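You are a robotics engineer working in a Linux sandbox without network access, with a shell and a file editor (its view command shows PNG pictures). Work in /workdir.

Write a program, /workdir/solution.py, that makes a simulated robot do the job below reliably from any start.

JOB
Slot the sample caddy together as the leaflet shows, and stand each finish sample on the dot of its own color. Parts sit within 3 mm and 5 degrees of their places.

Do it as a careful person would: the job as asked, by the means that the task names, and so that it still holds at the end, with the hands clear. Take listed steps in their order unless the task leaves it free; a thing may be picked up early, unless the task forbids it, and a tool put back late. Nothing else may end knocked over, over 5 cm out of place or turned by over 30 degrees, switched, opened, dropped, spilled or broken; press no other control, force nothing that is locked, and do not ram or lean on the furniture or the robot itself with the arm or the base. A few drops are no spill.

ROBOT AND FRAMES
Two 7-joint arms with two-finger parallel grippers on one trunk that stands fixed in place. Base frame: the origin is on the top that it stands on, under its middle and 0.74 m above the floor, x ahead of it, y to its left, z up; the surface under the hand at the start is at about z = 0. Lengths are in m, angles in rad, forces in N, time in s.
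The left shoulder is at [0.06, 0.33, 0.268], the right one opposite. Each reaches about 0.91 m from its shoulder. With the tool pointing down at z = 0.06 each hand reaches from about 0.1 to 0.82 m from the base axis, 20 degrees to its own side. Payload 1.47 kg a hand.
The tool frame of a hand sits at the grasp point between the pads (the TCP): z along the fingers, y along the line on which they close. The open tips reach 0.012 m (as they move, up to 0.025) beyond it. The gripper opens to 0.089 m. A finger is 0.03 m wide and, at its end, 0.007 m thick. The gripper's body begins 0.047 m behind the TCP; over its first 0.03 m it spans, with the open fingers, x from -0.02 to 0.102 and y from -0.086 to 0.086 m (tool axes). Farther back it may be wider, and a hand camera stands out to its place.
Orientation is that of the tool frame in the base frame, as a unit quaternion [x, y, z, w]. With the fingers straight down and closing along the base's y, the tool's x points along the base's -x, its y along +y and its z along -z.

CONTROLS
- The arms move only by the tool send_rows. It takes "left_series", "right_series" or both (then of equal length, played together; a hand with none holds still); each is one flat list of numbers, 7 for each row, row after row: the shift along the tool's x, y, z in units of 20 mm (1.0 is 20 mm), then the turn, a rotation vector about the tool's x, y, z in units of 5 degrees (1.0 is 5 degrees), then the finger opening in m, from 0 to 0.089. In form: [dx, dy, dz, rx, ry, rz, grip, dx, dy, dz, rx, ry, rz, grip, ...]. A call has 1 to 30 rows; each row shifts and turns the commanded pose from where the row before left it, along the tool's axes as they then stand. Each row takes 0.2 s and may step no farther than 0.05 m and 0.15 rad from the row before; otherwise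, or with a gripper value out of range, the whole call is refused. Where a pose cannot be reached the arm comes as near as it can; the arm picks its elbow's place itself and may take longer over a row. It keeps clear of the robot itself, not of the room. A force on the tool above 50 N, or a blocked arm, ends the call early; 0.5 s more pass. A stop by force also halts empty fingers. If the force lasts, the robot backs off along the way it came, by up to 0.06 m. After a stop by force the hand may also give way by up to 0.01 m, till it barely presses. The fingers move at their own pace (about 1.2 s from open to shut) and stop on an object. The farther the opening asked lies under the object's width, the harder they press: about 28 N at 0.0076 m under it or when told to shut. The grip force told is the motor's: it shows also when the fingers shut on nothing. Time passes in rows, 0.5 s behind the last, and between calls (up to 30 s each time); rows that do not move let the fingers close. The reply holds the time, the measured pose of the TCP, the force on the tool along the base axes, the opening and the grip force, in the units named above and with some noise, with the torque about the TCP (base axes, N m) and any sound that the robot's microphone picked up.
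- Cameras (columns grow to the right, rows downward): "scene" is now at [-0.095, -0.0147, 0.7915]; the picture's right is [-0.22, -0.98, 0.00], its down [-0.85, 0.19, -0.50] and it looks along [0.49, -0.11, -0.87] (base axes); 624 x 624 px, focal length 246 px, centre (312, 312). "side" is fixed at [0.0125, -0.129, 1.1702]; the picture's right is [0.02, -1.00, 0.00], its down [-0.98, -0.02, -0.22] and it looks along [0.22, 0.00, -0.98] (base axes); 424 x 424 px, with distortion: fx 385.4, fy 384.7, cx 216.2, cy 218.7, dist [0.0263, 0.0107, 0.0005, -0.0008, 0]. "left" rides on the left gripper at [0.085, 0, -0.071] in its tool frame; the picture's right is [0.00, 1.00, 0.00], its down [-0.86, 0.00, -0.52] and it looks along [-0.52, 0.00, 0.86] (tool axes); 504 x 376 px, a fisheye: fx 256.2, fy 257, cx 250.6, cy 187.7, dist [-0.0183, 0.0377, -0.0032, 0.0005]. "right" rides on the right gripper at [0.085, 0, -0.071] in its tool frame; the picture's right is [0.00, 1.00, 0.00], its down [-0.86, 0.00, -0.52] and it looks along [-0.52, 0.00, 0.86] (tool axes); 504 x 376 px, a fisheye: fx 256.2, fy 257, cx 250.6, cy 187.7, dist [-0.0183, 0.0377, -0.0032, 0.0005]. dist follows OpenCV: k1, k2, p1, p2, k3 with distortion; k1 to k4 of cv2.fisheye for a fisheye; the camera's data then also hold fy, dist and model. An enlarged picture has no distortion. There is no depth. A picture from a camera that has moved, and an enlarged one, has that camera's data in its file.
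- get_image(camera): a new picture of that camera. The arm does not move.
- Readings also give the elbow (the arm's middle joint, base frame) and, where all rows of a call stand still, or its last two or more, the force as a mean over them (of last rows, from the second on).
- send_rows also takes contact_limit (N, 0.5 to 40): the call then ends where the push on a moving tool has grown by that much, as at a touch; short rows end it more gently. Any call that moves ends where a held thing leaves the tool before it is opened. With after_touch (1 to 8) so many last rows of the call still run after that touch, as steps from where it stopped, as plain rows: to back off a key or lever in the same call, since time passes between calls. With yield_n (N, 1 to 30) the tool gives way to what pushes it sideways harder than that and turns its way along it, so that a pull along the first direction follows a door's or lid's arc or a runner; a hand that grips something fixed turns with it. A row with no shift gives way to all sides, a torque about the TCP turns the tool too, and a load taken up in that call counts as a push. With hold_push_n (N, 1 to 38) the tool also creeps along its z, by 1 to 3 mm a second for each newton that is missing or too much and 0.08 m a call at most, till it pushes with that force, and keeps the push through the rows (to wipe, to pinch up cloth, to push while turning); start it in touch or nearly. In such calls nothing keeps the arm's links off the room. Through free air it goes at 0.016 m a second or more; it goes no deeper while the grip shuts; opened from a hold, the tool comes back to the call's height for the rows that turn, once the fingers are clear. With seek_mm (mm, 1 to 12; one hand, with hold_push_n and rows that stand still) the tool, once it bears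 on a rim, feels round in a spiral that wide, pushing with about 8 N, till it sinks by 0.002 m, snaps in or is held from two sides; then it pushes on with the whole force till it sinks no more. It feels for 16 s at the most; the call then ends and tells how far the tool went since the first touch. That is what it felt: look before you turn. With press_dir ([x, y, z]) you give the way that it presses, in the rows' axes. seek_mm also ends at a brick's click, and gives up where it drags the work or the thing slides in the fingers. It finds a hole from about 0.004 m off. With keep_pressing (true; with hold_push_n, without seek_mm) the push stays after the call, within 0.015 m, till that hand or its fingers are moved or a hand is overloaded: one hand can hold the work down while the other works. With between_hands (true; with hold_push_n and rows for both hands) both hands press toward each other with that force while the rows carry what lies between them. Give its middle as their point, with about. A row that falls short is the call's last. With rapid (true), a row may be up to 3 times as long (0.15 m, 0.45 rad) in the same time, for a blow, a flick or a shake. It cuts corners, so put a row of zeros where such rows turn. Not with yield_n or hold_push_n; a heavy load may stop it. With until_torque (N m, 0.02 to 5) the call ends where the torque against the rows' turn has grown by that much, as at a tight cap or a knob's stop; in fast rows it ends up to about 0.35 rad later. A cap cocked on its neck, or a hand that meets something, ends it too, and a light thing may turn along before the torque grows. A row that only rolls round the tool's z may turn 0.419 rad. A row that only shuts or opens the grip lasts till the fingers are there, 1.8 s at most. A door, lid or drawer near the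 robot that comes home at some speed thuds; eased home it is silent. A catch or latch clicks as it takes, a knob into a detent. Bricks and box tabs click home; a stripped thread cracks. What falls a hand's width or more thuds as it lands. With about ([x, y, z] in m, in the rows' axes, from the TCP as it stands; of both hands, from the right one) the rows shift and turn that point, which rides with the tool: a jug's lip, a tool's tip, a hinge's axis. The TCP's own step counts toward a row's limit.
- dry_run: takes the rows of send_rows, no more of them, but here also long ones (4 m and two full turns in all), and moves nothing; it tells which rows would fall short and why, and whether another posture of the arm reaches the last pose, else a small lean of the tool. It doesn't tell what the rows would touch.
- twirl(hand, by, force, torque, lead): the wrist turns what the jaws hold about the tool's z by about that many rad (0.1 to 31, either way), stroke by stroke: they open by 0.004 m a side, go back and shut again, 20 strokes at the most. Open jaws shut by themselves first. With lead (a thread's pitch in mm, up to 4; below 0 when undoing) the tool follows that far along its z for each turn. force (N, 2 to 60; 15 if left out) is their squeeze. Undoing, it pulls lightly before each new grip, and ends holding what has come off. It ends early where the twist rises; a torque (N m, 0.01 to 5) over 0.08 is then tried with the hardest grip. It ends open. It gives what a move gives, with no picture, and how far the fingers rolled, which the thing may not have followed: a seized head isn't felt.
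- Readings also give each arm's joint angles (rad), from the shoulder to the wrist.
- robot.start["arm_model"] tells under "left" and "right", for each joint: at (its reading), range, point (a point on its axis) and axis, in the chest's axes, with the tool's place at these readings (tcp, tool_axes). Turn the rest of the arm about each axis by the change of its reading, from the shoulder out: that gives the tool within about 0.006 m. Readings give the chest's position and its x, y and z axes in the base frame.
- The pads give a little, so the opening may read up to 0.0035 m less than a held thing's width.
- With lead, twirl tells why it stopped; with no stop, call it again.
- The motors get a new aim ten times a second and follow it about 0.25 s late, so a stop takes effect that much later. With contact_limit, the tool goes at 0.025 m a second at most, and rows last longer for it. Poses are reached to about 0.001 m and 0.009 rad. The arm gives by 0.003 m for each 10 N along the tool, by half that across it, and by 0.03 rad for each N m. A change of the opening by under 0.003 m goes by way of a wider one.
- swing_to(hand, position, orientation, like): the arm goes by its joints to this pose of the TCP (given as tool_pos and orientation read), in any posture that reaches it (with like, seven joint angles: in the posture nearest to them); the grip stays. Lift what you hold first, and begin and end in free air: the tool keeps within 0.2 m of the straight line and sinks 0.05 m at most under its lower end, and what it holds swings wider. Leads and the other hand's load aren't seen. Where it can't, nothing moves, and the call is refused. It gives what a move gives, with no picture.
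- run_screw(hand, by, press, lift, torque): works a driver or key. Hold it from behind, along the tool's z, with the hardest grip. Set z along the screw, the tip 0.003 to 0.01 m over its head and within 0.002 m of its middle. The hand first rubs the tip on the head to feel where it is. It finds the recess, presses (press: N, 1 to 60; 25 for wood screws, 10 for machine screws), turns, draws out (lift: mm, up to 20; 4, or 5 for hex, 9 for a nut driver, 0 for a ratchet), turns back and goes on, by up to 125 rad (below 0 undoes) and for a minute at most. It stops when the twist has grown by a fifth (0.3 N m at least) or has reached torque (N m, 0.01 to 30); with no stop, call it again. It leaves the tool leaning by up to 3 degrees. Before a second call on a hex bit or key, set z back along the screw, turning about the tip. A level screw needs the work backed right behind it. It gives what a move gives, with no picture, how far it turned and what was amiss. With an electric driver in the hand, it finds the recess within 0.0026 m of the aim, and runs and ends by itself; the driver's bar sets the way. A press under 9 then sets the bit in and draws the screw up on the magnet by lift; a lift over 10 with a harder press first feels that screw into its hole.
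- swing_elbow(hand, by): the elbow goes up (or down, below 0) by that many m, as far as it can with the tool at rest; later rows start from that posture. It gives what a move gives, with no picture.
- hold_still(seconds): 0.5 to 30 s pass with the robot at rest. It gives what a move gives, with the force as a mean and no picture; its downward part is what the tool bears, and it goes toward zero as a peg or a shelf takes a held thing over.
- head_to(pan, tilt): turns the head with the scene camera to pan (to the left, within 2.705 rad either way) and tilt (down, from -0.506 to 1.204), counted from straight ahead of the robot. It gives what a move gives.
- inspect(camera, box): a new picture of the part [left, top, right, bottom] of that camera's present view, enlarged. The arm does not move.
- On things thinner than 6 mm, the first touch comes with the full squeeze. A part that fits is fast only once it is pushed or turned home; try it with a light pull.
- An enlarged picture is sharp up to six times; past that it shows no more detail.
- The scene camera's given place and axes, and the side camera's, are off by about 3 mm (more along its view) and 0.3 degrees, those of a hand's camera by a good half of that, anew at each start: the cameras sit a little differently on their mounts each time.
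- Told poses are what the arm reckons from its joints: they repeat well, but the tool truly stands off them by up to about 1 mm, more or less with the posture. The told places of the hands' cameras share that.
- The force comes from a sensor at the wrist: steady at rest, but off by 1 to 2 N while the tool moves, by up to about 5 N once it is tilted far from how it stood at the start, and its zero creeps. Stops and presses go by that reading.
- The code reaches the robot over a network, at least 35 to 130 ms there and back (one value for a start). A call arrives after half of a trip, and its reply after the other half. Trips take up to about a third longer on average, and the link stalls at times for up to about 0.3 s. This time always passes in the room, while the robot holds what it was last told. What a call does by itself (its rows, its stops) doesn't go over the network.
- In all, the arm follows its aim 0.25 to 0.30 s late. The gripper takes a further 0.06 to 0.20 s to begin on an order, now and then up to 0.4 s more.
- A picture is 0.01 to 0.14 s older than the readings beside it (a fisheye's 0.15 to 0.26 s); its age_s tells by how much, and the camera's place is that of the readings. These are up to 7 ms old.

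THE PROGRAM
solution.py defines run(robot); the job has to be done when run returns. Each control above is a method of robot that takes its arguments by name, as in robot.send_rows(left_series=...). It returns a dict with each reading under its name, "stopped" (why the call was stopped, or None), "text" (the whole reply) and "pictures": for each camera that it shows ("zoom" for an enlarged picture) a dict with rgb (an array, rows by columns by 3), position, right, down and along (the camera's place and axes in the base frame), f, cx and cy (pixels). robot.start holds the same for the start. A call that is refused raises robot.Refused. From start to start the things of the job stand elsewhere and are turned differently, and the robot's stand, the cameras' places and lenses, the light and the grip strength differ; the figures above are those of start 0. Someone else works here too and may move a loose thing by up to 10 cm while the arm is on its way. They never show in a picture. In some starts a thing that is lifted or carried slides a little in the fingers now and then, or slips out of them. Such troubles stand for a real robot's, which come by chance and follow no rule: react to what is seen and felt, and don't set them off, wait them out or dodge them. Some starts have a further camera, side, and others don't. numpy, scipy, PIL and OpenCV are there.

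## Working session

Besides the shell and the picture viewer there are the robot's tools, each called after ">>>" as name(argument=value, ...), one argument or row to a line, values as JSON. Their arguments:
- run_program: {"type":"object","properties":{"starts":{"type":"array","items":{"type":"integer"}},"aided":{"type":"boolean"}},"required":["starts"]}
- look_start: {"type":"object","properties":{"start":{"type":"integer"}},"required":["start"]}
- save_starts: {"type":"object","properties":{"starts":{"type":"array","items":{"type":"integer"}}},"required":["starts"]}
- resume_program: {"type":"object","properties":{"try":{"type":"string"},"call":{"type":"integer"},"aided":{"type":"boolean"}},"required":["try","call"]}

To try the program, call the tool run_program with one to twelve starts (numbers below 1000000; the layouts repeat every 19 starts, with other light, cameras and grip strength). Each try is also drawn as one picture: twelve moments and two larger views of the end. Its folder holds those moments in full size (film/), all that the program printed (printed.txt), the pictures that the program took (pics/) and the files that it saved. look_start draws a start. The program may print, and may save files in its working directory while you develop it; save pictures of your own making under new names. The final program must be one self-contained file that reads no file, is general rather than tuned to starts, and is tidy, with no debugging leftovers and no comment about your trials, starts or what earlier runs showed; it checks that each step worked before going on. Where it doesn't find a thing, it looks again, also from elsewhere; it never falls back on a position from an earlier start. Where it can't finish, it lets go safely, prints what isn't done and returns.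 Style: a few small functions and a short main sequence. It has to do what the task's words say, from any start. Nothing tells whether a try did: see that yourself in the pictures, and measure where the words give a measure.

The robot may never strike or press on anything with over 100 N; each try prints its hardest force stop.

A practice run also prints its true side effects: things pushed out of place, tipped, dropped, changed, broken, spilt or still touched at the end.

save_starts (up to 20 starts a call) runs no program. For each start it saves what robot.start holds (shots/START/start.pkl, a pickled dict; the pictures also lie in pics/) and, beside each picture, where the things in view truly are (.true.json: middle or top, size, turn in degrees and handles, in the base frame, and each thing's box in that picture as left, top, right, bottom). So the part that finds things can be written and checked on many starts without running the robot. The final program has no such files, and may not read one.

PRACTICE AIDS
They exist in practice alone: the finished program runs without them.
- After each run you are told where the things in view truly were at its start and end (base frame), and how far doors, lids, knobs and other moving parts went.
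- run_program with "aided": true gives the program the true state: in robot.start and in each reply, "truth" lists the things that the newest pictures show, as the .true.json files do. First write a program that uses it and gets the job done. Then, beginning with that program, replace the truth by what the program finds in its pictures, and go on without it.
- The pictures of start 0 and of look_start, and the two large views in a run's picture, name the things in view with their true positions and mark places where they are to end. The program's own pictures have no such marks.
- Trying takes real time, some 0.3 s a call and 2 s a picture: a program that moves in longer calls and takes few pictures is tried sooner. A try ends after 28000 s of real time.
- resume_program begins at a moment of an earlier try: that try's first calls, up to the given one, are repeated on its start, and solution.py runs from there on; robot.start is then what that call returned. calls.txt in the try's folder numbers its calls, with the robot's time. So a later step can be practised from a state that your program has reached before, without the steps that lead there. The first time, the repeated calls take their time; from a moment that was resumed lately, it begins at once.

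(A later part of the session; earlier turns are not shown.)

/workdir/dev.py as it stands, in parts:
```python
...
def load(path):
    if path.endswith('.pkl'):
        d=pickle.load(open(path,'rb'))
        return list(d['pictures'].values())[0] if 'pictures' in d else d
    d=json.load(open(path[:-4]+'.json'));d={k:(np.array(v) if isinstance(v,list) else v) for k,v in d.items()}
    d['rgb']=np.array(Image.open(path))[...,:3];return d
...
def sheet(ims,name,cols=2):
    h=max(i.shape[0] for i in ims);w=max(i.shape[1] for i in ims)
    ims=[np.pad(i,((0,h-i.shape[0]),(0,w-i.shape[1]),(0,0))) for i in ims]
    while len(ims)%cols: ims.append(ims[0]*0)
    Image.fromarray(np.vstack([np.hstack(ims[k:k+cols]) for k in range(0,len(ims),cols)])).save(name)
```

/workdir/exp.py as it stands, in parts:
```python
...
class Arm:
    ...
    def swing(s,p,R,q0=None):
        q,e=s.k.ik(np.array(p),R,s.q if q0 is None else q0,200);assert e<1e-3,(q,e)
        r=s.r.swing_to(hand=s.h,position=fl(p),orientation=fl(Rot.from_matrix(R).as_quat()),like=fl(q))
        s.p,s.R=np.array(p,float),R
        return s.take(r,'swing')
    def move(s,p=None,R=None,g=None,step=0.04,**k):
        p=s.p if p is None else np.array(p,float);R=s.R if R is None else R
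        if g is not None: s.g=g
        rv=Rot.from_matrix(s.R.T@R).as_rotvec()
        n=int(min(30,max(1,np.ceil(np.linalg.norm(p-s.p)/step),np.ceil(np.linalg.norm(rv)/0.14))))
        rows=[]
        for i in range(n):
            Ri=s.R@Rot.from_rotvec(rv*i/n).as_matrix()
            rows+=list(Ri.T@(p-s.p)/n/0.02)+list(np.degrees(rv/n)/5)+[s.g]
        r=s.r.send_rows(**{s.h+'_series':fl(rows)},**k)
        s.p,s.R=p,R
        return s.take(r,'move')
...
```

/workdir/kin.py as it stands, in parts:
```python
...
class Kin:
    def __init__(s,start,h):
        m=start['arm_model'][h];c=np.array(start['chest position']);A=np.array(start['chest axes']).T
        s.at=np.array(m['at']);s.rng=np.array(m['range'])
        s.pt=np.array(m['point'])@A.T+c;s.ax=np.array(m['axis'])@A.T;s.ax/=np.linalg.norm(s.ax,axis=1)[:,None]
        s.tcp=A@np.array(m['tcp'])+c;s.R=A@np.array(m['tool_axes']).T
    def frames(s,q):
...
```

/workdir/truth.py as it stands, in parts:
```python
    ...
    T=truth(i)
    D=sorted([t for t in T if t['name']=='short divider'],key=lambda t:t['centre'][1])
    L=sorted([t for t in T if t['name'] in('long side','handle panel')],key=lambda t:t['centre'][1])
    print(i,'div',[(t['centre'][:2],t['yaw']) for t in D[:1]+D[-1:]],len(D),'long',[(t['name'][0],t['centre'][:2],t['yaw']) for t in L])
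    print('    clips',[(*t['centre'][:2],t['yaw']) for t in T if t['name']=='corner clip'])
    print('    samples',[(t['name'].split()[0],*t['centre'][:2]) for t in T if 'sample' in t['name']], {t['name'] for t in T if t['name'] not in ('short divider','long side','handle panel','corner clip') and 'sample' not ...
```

View /workdir/view/a.png

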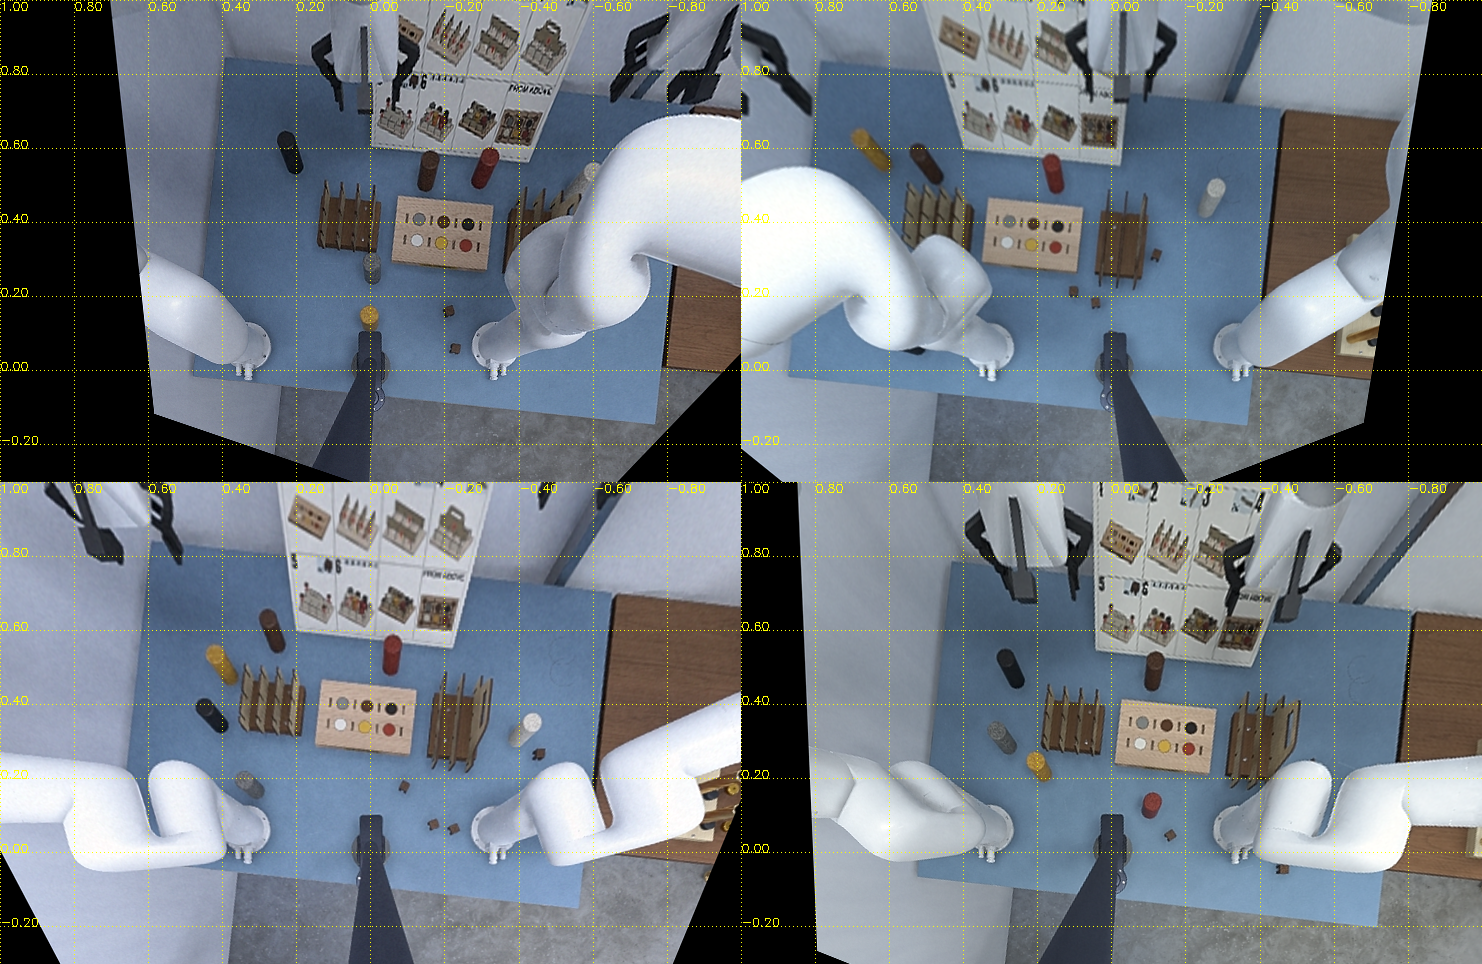

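```bash
cd /workdir && cat > src/p1_geometry.py <<'EOF'
"""Slot the sample caddy together and stand each finish sample on the dot of its own color.

The scene camera finds the bench and the parts, a hand camera measures each part and its place
by fitting their edges, and a box model of the arms keeps every move clear of the room.
A pose is a 4 x 4 matrix in the robot's base frame; lengths are in m unless marked as mm.
"""
import itertools
from dataclasses import dataclass, field

import cv2
import numpy as np
from scipy import ndimage
from scipy.optimize import linear_sum_assignment
from scipy.sparse.csgraph import dijkstra
from scipy.spatial.transform import Rotation

MM = 0.001
DEG = np.pi / 180
RANDOM = np.random.default_rng(0)
inv, norm = np.linalg.inv, np.linalg.norm


class Failed(Exception):
    """A step did not work."""


# ---------------------------------------------------------------- poses

def pose(x=0.0, y=0.0, z=0.0, rx=0.0, ry=0.0, rz=0.0):
    """A shift and a rotation vector as a pose; arrays give a stack of poses."""
    v = np.stack(np.broadcast_arrays(x, y, z, rx, ry, rz), -1).astype(float)
    T = np.tile(np.eye(4), v.shape[:-1] + (1, 1))
    T[..., :3, :3] = Rotation.from_rotvec(v[..., 3:].reshape(-1, 3)).as_matrix().reshape(v.shape[:-1] + (3, 3))
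    T[..., :3, 3] = v[..., :3]
    return T


def vector(T):
    """The shift and rotation vector of a pose or a stack of poses."""
    turn = Rotation.from_matrix(T[..., :3, :3].reshape(-1, 3, 3)).as_rotvec()
    return np.concatenate([T[..., :3, 3], turn.reshape(T.shape[:-2] + (3,))], -1)


def grid(**ranges):
    """All poses whose named freedoms run from -limit to limit, each given as (limit, step)."""
    axes = [np.arange(-round(limit / step), round(limit / step) + 1) * step for limit, step in ranges.values()]
    return pose(**{name: values.ravel() for name, values in zip(ranges, np.meshgrid(*axes))})


def apply(T, points):
    return points @ np.swapaxes(T[..., :3, :3], -1, -2) + T[..., None, :3, 3]


def unit(v):
    return v / np.maximum(norm(v, axis=-1, keepdims=True), 1e-12)


def heading(T):
    return np.arctan2(T[1, 0], T[0, 0])


def apart(A, B):
    return norm(A[..., :3, 3] - B[..., :3, 3], axis=-1)


# ---------------------------------------------------------------- boxes: what is in the way of an arm or of a view

@dataclass
class Boxes:
    """Rounded boxes: the poses of their middles, and rows of three half sizes and a radius."""
    T: np.ndarray
    size: np.ndarray

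    def __getitem__(self, which):
        return Boxes(self.T[..., which, :, :], self.size[which])

    def __add__(self, other):
        return Boxes(np.concatenate([self.T, other.T], -3), np.vstack([self.size, other.size]))

    def at(self, T):
        return Boxes(T[..., None, :, :] @ self.T, self.size)

    def grown(self, by):
        return Boxes(self.T, self.size + [0, 0, 0, by])

    def lowest(self):
        return (self.T[..., 2, 3] - (abs(self.T[..., 2, :3]) * self.size[:, :3]).sum(-1) - self.size[:, 3]).min(-1)

    def hide(self, eye, points):
        """Which points lie in or behind one of the boxes, seen from the eye."""
        hidden = np.zeros(len(points), bool)
        for into, size in zip(inv(self.T), self.size):
            start, half = apply(into, eye[None]), size[:3] + size[3]
            if (abs(start) > half).any():
                ends = (np.stack([-half, half])[:, None] - start) / (apply(into, points) - start + 1e-12)
                hidden |= ends.min(0).max(1, initial=0) < ends.max(0).min(1, initial=1)
        return hidden

    def gap(self, others, far=0.05):
        """For each of a stack of placings, at least how far these boxes are from the others."""
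        local = apply(inv(others.T), self.T[:, None, :, :3, 3])
        rough = norm(np.maximum(abs(local) - others.size[:, None, :3], 0), axis=-1) - others.size[:, None, 3]
        row, j, i = np.nonzero(rough - norm(self.size[:, :3], axis=1) - self.size[:, 3] < far)
        other = np.broadcast_to(others.T, self.T.shape[:1] + others.T.shape[-3:])[row, j]
        between, a, b, gaps = inv(self.T[row, i]) @ other, self.size[i], others.size[j], []
        for T, own, foreign in ((between, a, b), (inv(between), b, a)):
            clear = abs(T[:, :3, 3]) - own[:, :3] - (abs(T[:, :3, :3]) * foreign[:, None, :3]).sum(-1)
            gaps.append(norm(np.maximum(clear, 0), axis=1) + np.minimum(clear.max(1), 0))
        least = np.full(len(self.T), far)
        np.minimum.at(least, row, np.maximum(*gaps) - a[:, 3] - b[:, 3])
        return least


def boxes(*rows, radius=0.0):
    """Boxes from rows of x0, x1, y0, y1, z0, z1 in mm, the rounding included."""
    ends = np.reshape(rows, (-1, 3, 2)) * MM
    halves = np.maximum(np.ptp(ends, axis=2) / 2 - radius * MM, 0)
    return Boxes(pose(*ends.mean(2).T), np.c_[halves, np.full(len(ends), radius * MM)])


def beads(a, b, radius):
    """A row of balls from a to b (mm)."""
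    middles = np.linspace(a, b, 1 + int(np.ceil(norm(np.subtract(a, b)) / radius)))
    return boxes(*np.repeat(middles, 2, 1) + np.tile([-radius, radius], 3), radius=radius)


def joined(several):
    return sum(several, boxes())


# ---------------------------------------------------------------- shapes of the parts

class Prism:
    """An outline (mm) in the x-y plane of `frame`, drawn out along z from `low` to `high`."""

    def __init__(self, outline, low, high, frame=np.eye(4)):
        self.outline, self.low, self.high, self.frame = np.array(outline) * MM, low * MM, high * MM, frame

    def edges(self, step):
        """Rows of point, tangent and the normals of both faces."""
        sides = np.roll(self.outline, -1, 0) - self.outline
        normals = np.c_[unit(sides)[:, ::-1] * [1, -1], np.zeros(len(sides))]
        rows = []
        for i, (a, side) in enumerate(zip(self.outline, sides)):
            rows += line([*a, self.low], [*(a + side), self.low], normals[i], [0, 0, -1], step)
            rows += line([*a, self.high], [*(a + side), self.high], normals[i], [0, 0, 1], step)
            rows += line([*a, self.low], [*a, self.high], normals[i - 1], normals[i], step)
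        return moved(np.array(rows), self.frame)

    def hides(self, T, eye, points):
        """Which points this solid, standing at T, hides from the eye."""
        into = inv(T @ self.frame)
        eye = apply(into, eye[None])[0]
        ray = apply(into, points) - eye
        ends = (np.array([self.low + 0.1 * MM, self.high - 0.1 * MM]) - eye[2]) / (ray[:, 2:] + 1e-12)
        enter = np.maximum(ends.min(1), 0)[:, None]
        leave = np.minimum(ends.max(1), 1 - 0.8 * MM / norm(ray, axis=1))[:, None]
        corner = self.outline - eye[:2]
        side = np.roll(corner, -1, 0) - corner
        det = ray[:, :1] * side[:, 1] - ray[:, 1:2] * side[:, 0] + 1e-15
        along = (corner[:, 0] * side[:, 1] - corner[:, 1] * side[:, 0]) / det
        share = (corner[:, 0] * ray[:, 1:2] - corner[:, 1] * ray[:, :1]) / det
        crosses = (share >= 0) & (share < 1)
        through = (crosses & (along > enter) & (along < leave)).any(1)
        return (enter < leave)[:, 0] & (through | ((crosses & (along > leave)).sum(1) % 2 == 1))


def line(a, b, normal_a, normal_b, step):
    a, b = np.array(a), np.array(b)
    count = max(1, round(norm(b - a) / step))
    return [[a + (b - a) * (i + 0.5) / count, unit(b - a), normal_a, normal_b] for i in range(count)]


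def moved(edges, T):
    out = edges @ np.swapaxes(T[..., None, :3, :3], -1, -2)
    out[..., 0, :] += T[..., None, :3, 3]
    return out


def rectangle(x0, x1, y0, y1):
    return [(x0, y0), (x1, y0), (x1, y1), (x0, y1)]


def circle(radius, x=0.0, y=0.0):
    return [(x + radius * np.cos(t), y + radius * np.sin(t)) for t in np.arange(0, 360, 10) * DEG]


def mirrored(half):
    return half + [(-x, z) for x, z in reversed(half)]


def notch(x, mouth, way):
    """A chamfered notch in the edge at the height `mouth`, cut upward (way 1) or downward (-1)."""
    half = [(5.9, 0), (3.4, 2.5), (3.4, 25)]
    return [(x + way * side * dx, mouth + way * dz) for side, run in ((-1, half), (1, half[::-1])) for dx, dz in run]


@dataclass(eq=False)
class Shape:
    """A kind of thing: solids and marks for the cameras, boxes for the planner."""
    name: str
    solids: list
    boxes: Boxes
    step: float
    symmetry: int = 2
    marks: list = field(default_factory=list)

    def __post_init__(self):
        rows = [solid.edges(self.step) for solid in self.solids]
        for mark in self.marks:
            for a, b in zip(np.array(mark) * MM, np.roll(mark, -1, 0) * MM):
                rows.append(line([*a, 0], [*b, 0], [0, 0, 1], [0, 0, 1], self.step))
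        self.edges = np.vstack(rows)
        self.top = self.edges[:, 0, 2].max()
        self.turns = pose(rz=np.arange(self.symmetry) * 2 * np.pi / self.symmetry)


UPRIGHT = pose(rx=np.pi / 2)
SLOTS_Y = (-96, -32, 32, 96)
SIDES_X = (55, -55)
DOTS = [(x, y) for x in (27.5, -27.5) for y in (64, 0, -64)]
BASE_TOP = 18 * MM
COMB = notch(32, 0, 1) + notch(96, 0, 1) + [(110.5, 0), (113, 2.5), (113, 50)]
TABBED = [(16, 0), (16, -8), (18, -10), (38, -10), (40, -8), (40, 0), (72, 0), (72, 47.5), (69.5, 50)]

DIVIDER = Shape("short divider", [Prism(mirrored(TABBED + notch(55, 50, -1) + notch(0, 50, -1)[:3]), -3, 3, UPRIGHT)],
                boxes((-72, 72, -3, 3, -10, 50)), 1.5 * MM)
LONG_SIDE = Shape("long side", [Prism(mirrored(COMB), -3, 3, UPRIGHT)], boxes((-113, 113, -3, 3, 0, 50)), 1.5 * MM)
HANDLE = Shape("handle panel", [Prism(mirrored(COMB + [(78, 50), (58, 115), (51, 122), (40, 125)]), -3, 3, UPRIGHT)],
               boxes((-113, 113, -3, 3, 0, 50), (-78, 78, -3, 3, 50, 80), (-69, 69, -3, 3, 80, 100),
                     (-63, 63, -3, 3, 100, 113), (-59, 59, -3, 3, 113, 119), (-54, 54, -3, 3, 119, 125)), 1.5 * MM)
CLIP = Shape("corner clip", [Prism(rectangle(-11.5, 11.5, -11.5, 11.5), 0, 22)],
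             boxes((-11.5, 11.5, -11.5, 11.5, 0, 22)), MM, 4)
SAMPLE = Shape("finish sample", [Prism(circle(22.5), 0, 80)], boxes((-21, 21, -21, 21, 0, 80)), 3 * MM, 12)
BASE = Shape("base", [Prism(rectangle(-85, 85, -125, 125), -18, 0)], boxes((-85, 85, -125, 125, -18, 0)), 3 * MM,
             marks=[rectangle(x - 12.5, x + 12.5, y - 3.4, y + 3.4) for x in (-28, 28) for y in SLOTS_Y]
             + [circle(17, *dot) for dot in DOTS])


@dataclass(eq=False)
class Thing:
    """A thing of some shape at the pose T."""
    shape: Shape
    T: np.ndarray
    color: np.ndarray = None

    @property
    def boxes(self):
        return self.shape.boxes.at(self.T)

EOF
cat > src/p2_vision.py <<'EOF'

# ---------------------------------------------------------------- pictures

class Picture:
    """A picture with its camera's place and lens; `mount` corrects the told place."""

    def __init__(self, data, mount=np.eye(4)):
        self.data = data
        axes = np.array([data[name] for name in ("right", "down", "along")]).T
        self.T = pose(*data["position"], *Rotation.from_matrix(axes).as_rotvec()) @ mount
        self.eye = self.T[:3, 3]
        self.size = np.array(data["rgb"].shape[1::-1])
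        self.fisheye = data.get("model") == "fisheye"
        self.tone = cv2.GaussianBlur(np.log(np.asarray(data["rgb"], np.float32) + 25), (0, 0), 0.7)

    def project(self, points):
        data = self.data
        v = (points - self.eye) @ self.T[:3, :3]
        if self.fisheye:
            radius = np.maximum(np.hypot(v[..., 0], v[..., 1]), 1e-9)
            angle = np.arctan2(radius, v[..., 2])
            scale = angle * np.polyval([*data["dist"][::-1], 1], angle ** 2) / radius
        else:
            scale = 1 / np.maximum(v[..., 2], 1e-6)
        return v[..., :2] * scale[..., None] * [data["f"], data.get("fy", data["f"])] + [data["cx"], data["cy"]]

    def shows(self, uv):
        inside = ((uv > 4) & (uv < self.size - 4)).all(-1)
        return inside & (norm(uv - self.size / 2, axis=-1) < 0.53 * self.size[0]) if self.fisheye else inside

    def sees(self, points, screens):
        """Which points lie in the picture and are not hidden by the boxes `screens`."""
        seen = self.shows(self.project(points))
        seen[seen] = ~screens.hide(self.eye, points[seen])
        return seen

    def tones(self, uv):
        """The logarithmic colors at the pixel positions uv."""
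        flat = np.clip(uv.reshape(-1, 2) - 0.5, -10, 9000).astype(np.float32)
        rows = np.resize(flat, (len(flat) // 1000 + 1, 1000, 2))
        values = cv2.remap(self.tone, rows, None, cv2.INTER_LINEAR, borderMode=cv2.BORDER_REPLICATE)
        return values.reshape(-1, 3)[:len(flat)].reshape(uv.shape[:-1] + (3,))


# ---------------------------------------------------------------- fitting a shape to the edges in pictures

def facing(picture, edges):
    """Which edges are turned to the camera; those of a round side show only in its outline."""
    view = unit(picture.eye - edges[..., 0, :])
    along, first, second = (np.einsum("...i,...i", edges[..., k, :], view) for k in (1, 2, 3))
    bend = np.einsum("...i,...i", edges[..., 2, :], edges[..., 3, :])
    smooth = (bend > 0.9) & (bend < 0.9999)
    return np.where(smooth, first * second < 0, np.maximum(first, second) > 0) & (abs(along) < 0.985)


def visible_edges(picture, shape, T, screens):
    edges = moved(shape.edges, T)
    keep = facing(picture, edges)
    keep[keep] = picture.sees(edges[keep, 0], screens)
    for solid in shape.solids:
        keep[keep] = ~solid.hides(T, picture.eye, edges[keep, 0])
    return shape.edges[keep]


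def edge_pixels(picture, edges, T):
    """Where the edges lie in the picture, their normals there, and the pixels per m."""
    points = apply(T, edges[:, 0])
    uv = picture.project(points)
    tangent = unit(picture.project(apply(T, edges[:, 0] + 0.1 * MM * edges[:, 1])) - uv)
    return uv, tangent[..., ::-1] * [1, -1], picture.data["f"] / norm(points - picture.eye, axis=-1)


def nearest_edges(picture, uv, normal, reach):
    """Along each normal, the offset (px) of the best color step within `reach` px, and its strength."""
    half = int(np.ceil(reach.max())) + 2
    steps = np.arange(-half, half + 1)
    across = uv[:, None] + normal[:, None] * steps[:, None]
    profile = np.mean([picture.tones(across + k * normal[:, None, ::-1] * [1, -1]) for k in (-1, 0, 1)], 0)
    strength = norm(np.gradient(profile, axis=1), axis=-1)
    peaks = (strength >= np.roll(strength, 1, 1)) & (strength > np.roll(strength, -1, 1))
    peaks &= abs(steps) <= reach[:, None]
    best = np.argmax(peaks * np.sqrt(strength) * (1 - 0.6 * (steps / reach[:, None]) ** 2), 1).clip(1, 2 * half - 1)
    rows = np.arange(len(uv))
    before, at, after = (strength[rows, best + k] for k in (-1, 0, 1))
    return steps[best] + 0.5 * (before - after) / np.minimum(before - 2 * at + after, -1e-9), at * peaks[rows, best]


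def doubt(x=0.0, y=0.0, z=0.0, rx=0.0, ry=0.0, rz=0.0):
    """Likely errors of a pose, given in mm and degrees."""
    return np.maximum([x * MM, y * MM, z * MM, rx * DEG, ry * DEG, rz * DEG], 1e-6)


@dataclass
class Fit:
    """A fitted pose, the share of its visible edges that were found, and the correction of the camera."""
    T: np.ndarray
    share: float = 0.0
    mount: np.ndarray = None


def refine(views, shape, T, spread, reach, mount_spread=doubt()):
    """Fit the pose T to the edges in views (picture, screens), looking `reach` m to either side."""
    spread, change = np.r_[spread, mount_spread], np.zeros(12)
    for step, reach in enumerate(np.geomspace(reach, 0.3 * MM, 8)):
        nudged = change + np.vstack([np.zeros(12), 1e-5 * np.eye(12)])
        poses = [picture.T @ inv(picture.T @ pose(*nudged.T[6:])) @ T @ pose(*nudged.T[:6]) for picture, _ in views]
        if step % 4 == 0:
            visible = [visible_edges(picture, shape, at[0], screens) for (picture, screens), at in zip(views, poses)]
        if sum(map(len, visible)) < 20:
            return Fit(T)
        rows = []
        for (picture, _), edges, at in zip(views, visible, poses):
            if len(edges):
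                uv, normal, scale = edge_pixels(picture, edges, at[0])
                pixels = np.maximum(reach * scale, 2.0)
                miss, strength = nearest_edges(picture, uv, normal, pixels)
                slope = ((picture.project(apply(at[1:], edges[:, 0])) - uv) * normal).sum(-1).T / 1e-5
                rows.append(np.c_[slope, miss, np.clip(strength / 0.03 - 0.7, 0, 1) / (1 + (2.5 * miss / pixels) ** 2)])
        slope, miss, weight = np.split(np.vstack(rows), [12, 13], 1)
        change += np.linalg.solve((slope * weight).T @ slope + np.diag(spread ** -2),
                                  (slope * weight).T @ miss[:, 0] - change / spread ** 2)
    return Fit(T @ pose(*change[:6]), np.mean(weight > 0.35), pose(*change[6:]))


def edge_scores(picture, edges, poses, blur):
    """For each pose, how well the edges lie on color steps in the picture, from 0 to 1."""
    scores = []
    for stack in np.array_split(poses, 1 + len(poses) * len(edges) // 200000):
        uv, normal, scale = edge_pixels(picture, edges, stack)
        gap = normal * np.maximum(blur * scale, 1.2)[..., None]
        step = norm(picture.tones(uv + gap) - picture.tones(uv - gap), axis=-1)
        scores.append((np.tanh(step / 0.25) * picture.shows(uv)).mean(-1))
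    return np.concatenate(scores)


def locate(view, shape, poses, blur, spread, tries=3):
    """Score the poses, which lie close together, refine the best few, and return the best fit."""
    edges = visible_edges(view[0], shape, poses[len(poses) // 2], view[1])
    if len(edges) < 20:
        return Fit(poses[0])
    edges = edges[::1 + len(edges) // 150]
    scores, marks, fits = edge_scores(view[0], edges, poses, blur), apply(poses, edges[::15, 0]), []
    for _ in range(tries):
        best = np.argmax(scores)
        fits.append(refine([view], shape, poses[best], spread, 2 * blur))
        scores[abs(marks - marks[best]).max((1, 2)) < 2.5 * blur] = -1
    return max(fits, key=lambda fit: fit.share)

EOF
cat > src/p3_arm.py <<'EOF'

# ---------------------------------------------------------------- an arm: its model and its moves

# The right arm's links with all joints at zero, from the shoulder: link, from, to, radius (mm).
LINKS = [(0, (0, 0, -258), (0, 0, -258), 66), (0, (0, 0, -210), (0, 0, -110), 52),
         (1, (0, 0, -55), (0, 0, -55), 52), (1, (0, -5, 0), (0, 30, 0), 55),
         (2, (0, 90, 0), (0, 80, 80), 53), (2, (0, 40, 120), (0, 0, 160), 53),
         (3, (0, 0, 205), (52, 15, 293), 53), (3, (52, -30, 293), (52, -30, 293), 51),
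         (4, (52, -80, 293), (-25, -80, 370), 51), (4, (-25, -40, 370), (-25, -40, 370), 51),
         (4, (-25, 0, 370), (-25, 0, 465), 49), (5, (-25, -20, 505), (-25, -60, 570), 42),
         (5, (-25, -55, 605), (-25, -50, 636), 42), (6, (-25, 0, 636), (-101, 0, 625), 47),
         (6, (-101, 0, 665), (-101, 0, 705), 44)]
BODY = (boxes((-26, 26, -52, 52, -85, -47), (-33, 33, -52, 52, -125, -85), radius=8)
        + boxes((-38, 38, -50, 50, -160, -115), radius=20) + boxes((-57, -30, -14, 14, -121, -82)))
CAMERA = boxes((74, 111, -14, 14, -99, -65), (55, 80, -7, 7, -114, -88), (30, 55, -7, 7, -130, -104))
POST = boxes((-45, 65, -48, 48, 0, 30), (-130, 62, -35, 35, 0, 150), (-190, -40, -40, 40, 0, 700),
             (-230, -40, -80, 80, 700, 900), radius=15)
WRAPS = np.arange(7) % 2 == 0


def tip_reach(opening):
    """How far the finger tips reach past the tool point."""
    return np.interp(opening, [0.024, 0.045, 0.060, 0.089], [0.025, 0.024, 0.022, 0.012])


def fingers(opening):
    pad, tip = opening / MM / 2, tip_reach(opening) / MM
    out, back = (np.interp(opening, [0.006, 0.024, 0.045, 0.060, 0.089], values)
                 for values in ([57, 65, 73, 79, 87], [-34, -38, -44, -50, -60]))
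    middle = (pad + 16 + out) / 2
    rows = np.array([(-15.5, 15.5, pad, pad + 7, tip - 9, tip), (-15.5, 15.5, pad, pad + 13, tip - 42, tip - 9),
                     (-15, 15, pad, pad + 21, -55, tip - 42), (-9, 9, pad, middle, -70, tip - 46),
                     (-8, 8, middle, out, back - 38, (tip - 46 + back) / 2)])
    return boxes(*rows, *rows * [1, 1, -1, -1, 1, 1])


class Arm:
    """One arm: its kinematics, its shape and its commanded pose."""

    def __init__(self, robot, hand):
        self.robot, self.hand = robot, hand
        self.reading, self.load, self.mount = robot.start, None, np.eye(4)
        self.opening, self.aim = self.gap, self.tool
        model = robot.start["arm_model"][hand]
        chest = pose(*robot.start["chest position"])
        chest[:3, :3] = np.transpose(robot.start["chest axes"])
        self.limits = np.array(model["range"]).T
        self.set_axes(unit(np.array(model["axis"]) @ chest[:3, :3].T), apply(chest, np.array(model["point"])))
        home = self.frames(-np.array(model["at"]))
        self.tool_home = home[7] @ chest @ pose(*model["tcp"], *Rotation.from_matrix(model["tool_axes"]).inv().as_rotvec())
        self.set_axes(*self.joint_lines(home))
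        side = np.array([1, -1 if hand == "left" else 1, 1])
        parts = [(link, beads(a * side, b * side, radius)) for link, a, b, radius in LINKS]
        self.balls = joined(part for _, part in parts).at(pose(*self.points[0]))
        self.link = np.concatenate([[link] * len(part.size) for link, part in parts])
        self.pool = self.random_postures(4000)
        self.pool_tools = self.tool_at(self.pool)

    # kinematics

    def set_axes(self, axes, points):
        self.axes, self.points, self.twists = axes, points, np.zeros((7, 4, 4))
        self.twists[:, :3, :3] = np.cross(np.eye(3), axes[:, None])
        self.twists[:, :3, 3] = np.cross(points, axes)

    def frames(self, q):
        """How each link has moved at the joint angles q."""
        angle = q[..., None, None]
        turns = np.eye(4) + np.sin(angle) * self.twists + (1 - np.cos(angle)) * (self.twists @ self.twists)
        start = np.broadcast_to(np.eye(4), q.shape[:-1] + (4, 4))
        return np.stack(list(itertools.accumulate(np.moveaxis(turns, -3, 0), np.matmul, initial=start)), -3)

    def joint_lines(self, frames):
        axes, points = (np.einsum("...kij,kj->...ki", frames[..., :7, :3, :3], v) for v in (self.axes, self.points))
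        return axes, points + frames[..., :7, :3, 3]

    def tool_at(self, q):
        return self.frames(q)[..., 7, :, :] @ self.tool_home

    def solve(self, targets, q, steps):
        """Step the postures q toward the tool poses by the least joint motion; also tell which arrived."""
        for _ in range(steps):
            frames = self.frames(q)
            tool, (axes, points) = frames[:, 7] @ self.tool_home, self.joint_lines(frames)
            jacobian = np.concatenate([np.cross(axes, tool[:, None, :3, 3] - points), axes], -1)
            error = np.c_[(targets - tool)[..., :3, 3], vector(targets @ inv(tool))[:, 3:]]
            change = (jacobian @ np.linalg.solve(jacobian.mT @ jacobian + 1e-4 * np.eye(6), error[..., None]))[..., 0]
            q = q + change / np.maximum(1, abs(change).max(1, keepdims=True) / 0.6)
        return q, norm(error, axis=1) < 0.002

    def random_postures(self, count):
        """Postures with the elbow up and the tool about downward."""
        q = RANDOM.uniform([-2.6, -1.3, -1.3, 0.7, -0.6, -0.5, -3], [2.9, 1.1, 1.3, 2.9, 0.6, 0.5, 3], (count, 7))
        q[:, 5] += np.pi - q[:, 1] - q[:, 3]
        return q.clip(*self.limits)

    def hand_boxes(self, opening, load=None):
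        """The gripper, and what it holds, in the tool's frame."""
        return BODY + CAMERA + fingers(opening) + (load.boxes if load else boxes())

    def arm_boxes(self, q):
        return Boxes(self.frames(q)[..., self.link, :, :] @ self.balls.T, self.balls.size)

    def boxes_at(self, q):
        return self.arm_boxes(q) + self.hand_boxes(self.gap, self.load).at(self.tool_at(q))

    def clearance(self, q, hand, obstacles):
        """For each posture, how far the arm is from the obstacles, and it and its hand from itself."""
        balls = self.arm_boxes(q)
        far_end = balls[self.link > 4] + hand.at(self.tool_at(q))
        return np.minimum(balls[self.link > 1].gap(obstacles), far_end.gap(balls[self.link < 3]))

    # planning

    def postures_for(self, paths, hand, obstacles, seeds=10):
        """For each path of tool poses, the best posture to start it from, and its cost (inf for none)."""
        distance = apart(paths[:, :1], self.pool_tools) + RANDOM.uniform(0, 0.12, (len(paths), len(self.pool)))
        q = self.pool[np.argsort(distance, 1)[:, :seeds]]
        q[:, 0] = self.q
        targets = np.repeat(paths, seeds, 0)
        q, good = self.solve(targets[:, 0], q.reshape(-1, 7), 14)
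        track = [np.where(WRAPS, (q + np.pi) % (2 * np.pi) - np.pi, q)]
        for step in range(1, paths.shape[1]):
            q, arrived = self.solve(targets[:, step], track[-1], 3)
            track.append(q)
            good &= arrived
        track = np.stack(track, 1)
        slack = np.minimum(track - self.limits[0], self.limits[1] - track).min((1, 2))
        motion = abs(np.diff(track, axis=1)).max(2, initial=0).sum(1)
        good &= (slack > 0.06) & (motion < 0.1 + 7 * apart(targets[:, 0], targets[:, -1]))
        gap = np.zeros(len(track))
        if good.any():
            checked = track[good][:, np.unique(np.linspace(0, paths.shape[1] - 1, 3).astype(int))]
            gap[good] = self.clearance(checked.reshape(-1, 7), hand, obstacles).reshape(len(checked), -1).min(1)
        cost = (0.06 / np.maximum(gap, MM) + 0.2 / np.clip(slack, 0.01, 0.4) + 0.5 * motion
                + 0.3 * abs(track[:, 0, [2, 4]]).sum(1) + 0.1 * norm(track[:, 0] - self.q, axis=1))
        cost = np.where(good & (gap > 8 * MM), cost, np.inf).reshape(-1, seeds)
        return track[:, 0].reshape(-1, seeds, 7)[np.arange(len(paths)), cost.argmin(1)], cost.min(1)

    def route(self, goal, obstacles):
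        """Postures that lead to the goal along straight joint lines, clear of the obstacles."""
        hand = self.hand_boxes(self.gap, self.load)

        def gaps(q):
            return np.minimum(self.clearance(q, hand, obstacles), hand.at(self.tool_at(q)).gap(obstacles))

        ends = np.array([self.q, goal])
        need = min(0.03, gaps(ends).min() - 2 * MM)
        share = RANDOM.choice([0, 0, 0.25, 0.5, 0.75, 1, 1], (400, 1))
        near = ends[0] + share * (ends[1] - ends[0]) + RANDOM.normal(size=(400, 7)) * RANDOM.uniform(0.1, 0.8, (400, 1))
        nodes = np.vstack([near, self.random_postures(100)]).clip(*self.limits + [[0.1], [-0.1]])
        nodes = np.vstack([ends, nodes[gaps(nodes) > max(need, 0.02)]])
        cost = norm((nodes[:, None] - nodes) * [1, 1, 0.8, 0.8, 0.4, 0.5, 0.2], axis=-1) + 0.2
        cost, checked = cost ** 1.1, set()
        for _ in range(600):
            total, towards = dijkstra(cost, indices=1, return_predecessors=True)
            if np.isinf(total[0]):
                break
            path = [0]
            while path[-1] != 1:
                path.append(towards[path[-1]])
            for i, j in set(zip(path, path[1:])) - checked:
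                if gaps(np.linspace(nodes[i], nodes[j], 2 + int(cost[i, j] / 0.05))).min() < need:
                    cost[i, j] = cost[j, i] = np.inf
                    break
                checked.add((i, j))
            else:
                return nodes[path[1:]]
        raise Failed(f"the {self.hand} arm finds no free way")

    # readings and moves

    @property
    def q(self):
        return np.array(self.reading[f"{self.hand}_joint angles"])

    @property
    def gap(self):
        return self.reading[f"{self.hand}_finger_gap"]

    @property
    def tool(self):
        turn = Rotation.from_quat(self.reading[f"{self.hand}_orientation"]).as_rotvec()
        return pose(*self.reading[f"{self.hand}_tool_pos"], *turn)

    def call(self, control, **arguments):
        try:
            self.reading = getattr(self.robot, control)(**arguments)
        except self.robot.Refused as refusal:
            raise Failed(f"{control} was refused: {refusal}") from None
        return self.reading

    def swing(self, q):
        """Go to the posture q along the straight joint line, in legs that keep the tool's way flat."""
        way = self.tool_at(np.linspace(self.q, q, 11))
        bulge = way[:, :3, 3] - np.linspace(way[0, :3, 3], way[-1, :3, 3], 11)
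        if norm(bulge, axis=1).max() > 0.15 or way[:, 2, 3].min() < way[[0, -1], 2, 3].min() - 0.03:
            self.swing((self.q + q) / 2)
            return self.swing(q)
        self.call("swing_to", hand=self.hand, position=way[-1, :3, 3].tolist(), like=q.tolist(),
                  orientation=Rotation.from_matrix(way[-1, :3, :3]).as_quat().tolist())
        self.aim = self.tool if self.reading["stopped"] else way[-1]
        if abs(self.q - q).max() > 0.15:
            raise Failed(f"the {self.hand} arm did not arrive: {self.reading['stopped']}")

    def move(self, *targets, opening=None, step=0.03, **options):
        """Go through the tool poses in straight lines. Returns why the move was stopped, if it was."""
        self.opening = self.opening if opening is None else opening
        rows = []
        for target in targets or [self.aim]:
            change = vector(inv(self.aim) @ target)
            count = int(np.clip(np.ceil(max(norm(change[:3]) / step, norm(change[3:]) / 0.13)), 1, 30 // max(1, len(targets))))
            way = self.aim @ pose(*np.outer(change, np.linspace(0, 1, count + 1)))
            rows += [[*row, self.opening] for row in vector(inv(way[:-1]) @ way[1:]) / np.repeat([0.02, 5 * DEG], 3)]
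            self.aim = target
        self.call("send_rows", **{f"{self.hand}_series": np.ravel(rows).tolist()}, **options)
        if self.reading["stopped"] or apart(self.aim, self.tool) > 3 * MM:
            self.aim = self.tool
        return self.reading["stopped"]

EOF
cat > build.py <<'EOF'
import glob,sys
def text(extra=None,upto=9):
    s=''.join(open(f).read() for f in sorted(glob.glob('/workdir/src/p[0-9]*.py')) if int(f.split('/p')[-1][0])<=upto)
    return s+(open(extra).read() if extra else '')
def module(upto=9,extra=None):
    import types
    open('/workdir/view/_S.py','w').write(text(extra,upto))
    m=types.ModuleType('S');sys.modules['S']=m
    exec(compile(text(extra,upto),'/workdir/view/_S.py','exec'),m.__dict__);return m
if __name__=='__main__':
    open('/workdir/solution.py','w').write(text(sys.argv[1] if len(sys.argv)>1 else None).rstrip('\n')+'\n')
EOF
python3 - <<'EOF'
import build,pickle,numpy as np,time,scipy
S=build.module();print(np.__version__,scipy.__version__)
class R: pass
r=R();r.start=pickle.load(open('shots/1/start.pkl','rb'))
t=time.time();A={h:S.Arm(r,h) for h in('left','right')};print(time.time()-t)
for a in A.values():
    print(S.vector(S.inv(a.tool)@a.tool_at(a.q)).round(4),len(a.link))
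a=A['left'];hand=a.hand_boxes(0.024)
obs=S.POST+A['right'].boxes_at(A['right'].q)+S.boxes((-500,1500,490,900,-100,2000))
D=S.pose(ry=np.pi)
paths=np.array([S.pose(0.37,0.1,np.linspace(0.25,0.07,6),rz=y)@D for y in np.arange(12)*np.pi/6])
t=time.time();q,c=a.postures_for(paths,hand,obs);print(time.time()-t);print(np.c_[q,c].round(2))
t=time.time();print(a.route(np.array([1.45,0.1,-1.2,1.0,0,0.9,-2.4]),obs).round(2));print(time.time()-t)
EOF
```

```text
2.3.5 1.16.1
0.03455758094787598
[-0.0006  0.     -0.0002  0.0008 -0.001  -0.0012] 35
[-0.0003  0.0003  0.001  -0.0009  0.0008 -0.0017] 35
0.14465570449829102
[[ 0.09 -0.34  0.49  2.28  0.17  1.17 -2.65  2.28]
 [ 0.1  -0.34  0.48  2.28  0.17  1.17 -2.12  2.28]
 [ 0.01 -0.35  0.56  2.27  0.2   1.18 -1.63  2.35]
 [ 0.34 -0.31  0.27  2.28  0.09  1.16 -1.01  2.45]
 [ 0.38 -0.3   0.23  2.28  0.08  1.16 -0.47  2.58]
 [ 0.29 -0.31  0.31  2.28  0.1   1.16  0.03  2.46]
 [ 0.39 -0.3   0.22  2.28  0.07  1.16  0.58  2.7 ]
 [-0.53 -0.59  0.98  2.25  0.5   1.29  0.73  2.88]
 [-0.64 -0.69  1.03  2.24  0.59  1.34  1.17  2.92]
 [ 0.1  -0.34  0.49  2.28  0.17  1.17  2.06  2.65]
 [ 0.34 -0.31  0.27  2.28  0.09  1.16  2.66  2.95]
 [ 0.38 -0.3   0.24  2.28  0.08  1.16 -3.09   inf]]
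[[ 1.45  0.1  -1.2   1.    0.    0.9  -2.4 ]]
0.20009064674377441
```

```bash
cd /workdir && cat > src/p4_bench.py <<'EOF'

# ---------------------------------------------------------------- finding the bench, the base and the parts

def lattice(x0, x1, y0, y1, step, z=0.0):
    return np.stack(np.broadcast_arrays(np.arange(x0, x1, step)[:, None], np.arange(y0, y1, step), z), -1)


def off_mat(picture, points, mat):
    """Which points show in another color than the mat's."""
    change = picture.tones(picture.project(points)) - mat
    light = change.mean(-1)
    return (norm(change - light[..., None], axis=-1) > 0.13) | (light < -0.7) | (light > 0.45)


def mat_color(view, points):
    """The commonest hue among the points in view."""
    picture, screens = view
    tones = picture.tones(picture.project(points[picture.sees(points, screens)]))
    tones = tones[::1 + len(tones) // 300]
    hues = tones - tones.mean(1, keepdims=True)
    alike = norm(hues[:, None] - hues, axis=-1) < 0.06
    return np.median(tones[alike[np.argmax(alike.sum(1))]], 0) if len(tones) else np.zeros(3)


def find_bench(view):
    """The mat's pose and half sizes, and boxes for what rises around it and for the leaflet on it."""
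    picture, screens = view
    color = mat_color(view, lattice(0, 0.5, -0.35, 0.35, 0.02).reshape(-1, 3))
    cells = lattice(-0.4, 1.2, -1.2, 1.2, 0.004)
    mat = picture.shows(picture.project(cells)) & ~off_mat(picture, cells, color)
    mat = ndimage.binary_opening(mat, np.ones((5, 5)))
    pieces, _ = ndimage.label(mat)
    points = cells[mat & (np.bincount(pieces.ravel())[pieces] > 800)][:, :2]
    if len(points) < 10000:
        raise Failed("the bench is not in view")
    middle, size, angle = cv2.minAreaRect(points.astype(np.float32))
    T = pose(*middle, rz=((angle + 45) % 90 - 45) * DEG)
    x, y = np.sort(size) / 2 + 2 * MM
    cells = lattice(-x, x, -y, y, 0.004)
    points = apply(T, cells.reshape(-1, 3))
    covered = (off_mat(picture, points, color) & picture.sees(points, screens)).reshape(cells.shape[:2])
    pieces, _ = ndimage.label(ndimage.binary_opening(covered, np.ones((25, 25))))
    around = [(x + 0.005, 2, -2, 2, 0, 2), (-2, 2, y + 0.005, 2, 0, 2), (-2, 2, -2, -y - 0.005, 0, 0.25)]
    for piece in set(pieces[-3]) - {0}:
        block = cells[pieces == piece]
        foot = block[block[:, 0] < block[:, 0].min() + 0.03]
        around.append((foot[:, 0].min(), 2, foot[:, 1].min() - 0.005, foot[:, 1].max() + 0.005, 0, 0.4))
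    return T, (x, y), boxes(*np.array(around) / MM).at(T)


def find_base(view):
    """The light, warm board of the base's size; its pose is then fitted to its slots and dots."""
    picture, _ = view
    cells = lattice(0, 0.8, -0.7, 0.7, 0.004, BASE_TOP)
    tones = picture.tones(picture.project(cells))
    wood = (np.maximum(tones[..., 0] - tones[..., 2] + 0.1, 0).clip(0, 0.2) * np.exp(tones.mean(-1))).astype(np.float32)
    patch, turns, scores = lattice(-0.18, 0.181, -0.18, 0.181, 0.004), np.arange(-90, 90, 3) * DEG, []
    for turn in turns:
        beyond = (abs(apply(pose(rz=-turn), patch)[..., :2]) - BASE.boxes.size[0, :2]).max(-1)
        scores.append(cv2.filter2D(wood, -1, np.where(beyond < 0, 1.0, -1.0 * (beyond < 0.02))))
    turn, row, column = np.unravel_index(np.argmax(scores), np.shape(scores))
    poses = pose(*cells[row, column], rz=turns[turn]) @ grid(x=(0.008, 0.002), y=(0.008, 0.002), rz=(3 * DEG, DEG))
    return locate(view, BASE, poses, 3 * MM, doubt(5, 5, 0, 0, 0, 2))

EOF
cat > t_bench.py <<'EOF'
import build,pickle,numpy as np,time,cv2
from dev import *
import cam
S=build.module()
class R: pass
ims=[]
for i in range(19):
    r=R();r.start=pickle.load(open(f'shots/{i}/start.pkl','rb'))
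    A={h:S.Arm(r,h) for h in('left','right')}
    scr=S.joined(a.boxes_at(a.q) for a in A.values())+S.POST
    view=(S.Picture(r.start['pictures']['scene']),scr)
    t=time.time();T,half,room=S.find_bench(view);t1=time.time()-t
    f=S.find_base(view)
    print(i,T[:2,3].round(3),round(np.degrees(S.heading(T)),1),np.round(half,3),[((b.T[0,:2,3]-b.T[0,:2,0]*b.size[0,0]).round(3),b.size[0,1].round(3)) for b in [room[[k]] for k in range(3,len(room.size))]],'base',f.T[:2,3].round(4),round(np.degrees(S.heading(f.T)),1),round(f.share,2),round(t1,1),round(time.time()-t,1))
EOF
python3 t_bench.py
```

```text
0 [ 0.248 -0.184] 4.8 [0.632 0.685] [(array([ 0.558, -0.249]), np.float64(0.143))] base [ 0.3528 -0.136 ] -5.7 0.98 1.8 2.3
1 [ 0.265 -0.112] -1.8 [0.571 0.736] [(array([ 0.573, -0.252]), np.float64(0.191))] base [ 0.3626 -0.1904] -5.8 1.0 1.7 2.2
2 [0.384 0.206] -5.6 [0.632 0.726] [(array([0.575, 0.193]), np.float64(0.221)), (array([ 0.739, -0.23 ]), np.float64(0.079))] base [0.3579 0.2101] -5.8 0.91 2.0 2.5
3 [0.356 0.12 ] -5.6 [0.635 0.723] [(array([0.576, 0.222]), np.float64(0.119)), (array([ 0.752, -0.247]), np.float64(0.157))] base [0.3592 0.1176] -6.0 0.95 1.9 2.3
4 [0.335 0.122] -4.9 [0.633 0.725] [(array([0.543, 0.129]), np.float64(0.215))] base [0.3564 0.1178] -6.2 0.93 1.7 2.0
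5 [0.351 0.014] -4.3 [0.642 0.713] [(array([ 0.55 , -0.034]), np.float64(0.221))] base [0.088 0.512] -93.0 0.0 1.7 2.0
6 [0.251 0.167] 2.8 [0.667 0.685] [(array([0.635, 0.273]), np.float64(0.093)), (array([ 0.798, -0.186]), np.float64(0.087))] base [0.4016 0.1698] -6.0 0.95 1.7 2.2
7 [0.37  0.109] -5.6 [0.635 0.76 ] [(array([0.54 , 0.024]), np.float64(0.205)), (array([ 0.678, -0.616]), np.float64(0.061))] base [0.3472 0.1049] -9.0 0.0 2.0 2.3
8 [0.449 0.211] -5.8 [0.636 0.771] [(array([0.578, 0.217]), np.float64(0.223)), (array([ 0.743, -0.175]), np.float64(0.125))] base [0.356  0.2182] -6.0 0.96 2.0 2.5
9 [0.389 0.17 ] -5.3 [0.635 0.701] [(array([0.627, 0.205]), np.float64(0.163)), (array([ 0.786, -0.242]), np.float64(0.109))] base [0.4031 0.1668] -6.1 0.96 1.9 2.4
10 [ 0.296 -0.04 ] 6.4 [0.622 0.704] [(array([ 0.561, -0.092]), np.float64(0.143))] base [0.3565 0.0157] -6.4 1.0 2.0 2.5
11 [0.369 0.233] -0.9 [0.671 0.734] [(array([0.625, 0.21 ]), np.float64(0.147)), (array([ 0.783, -0.235]), np.float64(0.125))] base [0.4019 0.1628] -6.3 0.99 1.8 2.3Traceback (most recent call last):
  File "/workdir/t_bench.py", line 12, in <module>
    t=time.time();T,half,room=S.find_bench(view);t1=time.time()-t
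                              ~~~~~~~~~~~~^^^^^^
  File "/workdir/view/_S.py", line 653, in find_bench
    raise Failed("the bench is not in view")
S.Failed: the bench is not in view
```

```bash
cd /workdir && wc -l src/*; cat > t1.py <<'EOF'
import build,pickle,numpy as np,time,cv2
from dev import *
S=build.module()
class R: pass
ims=[]
for i in (0,1,5,7,12,14):
    r=R();r.start=pickle.load(open(f'shots/{i}/start.pkl','rb'))
    A={h:S.Arm(r,h) for h in('left','right')}
    scr=S.joined(a.boxes_at(a.q) for a in A.values())+S.POST
    p=S.Picture(r.start['pictures']['scene']);view=(p,scr)
    color=S.mat_color(view, S.lattice(0, 0.5, -0.35, 0.35, 0.02).reshape(-1, 3));print(np.exp(color)-25)
    cells = S.lattice(-0.4, 1.2, -1.2, 1.2, 0.005)
    im=(np.exp(p.tones(p.project(cells)))-25).clip(0,255).astype(np.uint8)
    m=~S.off_mat(p,cells,color)
    seen=p.sees(cells.reshape(-1,3),scr).reshape(m.shape)
    im[m,1]=255;im[~seen,0]=255
    ims.append(im[::-1,::-1])
sheet(ims,'view/a.png',3)
EOF
python3 t1.py
```

```text
  250 src/p1_geometry.py
  148 src/p2_vision.py
  220 src/p3_arm.py
   64 src/p4_bench.py
  682 total
[ 73.22893  97.90525 126.37535]
[ 69.10836  87.13989 112.02446]
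[ 94.0237  103.70758 119.6304 ]
[ 74.10723   89.255455 107.34267 ]
[-24. -24. -24.]
[ 89.1786   111.580795 134.33969 ]
```

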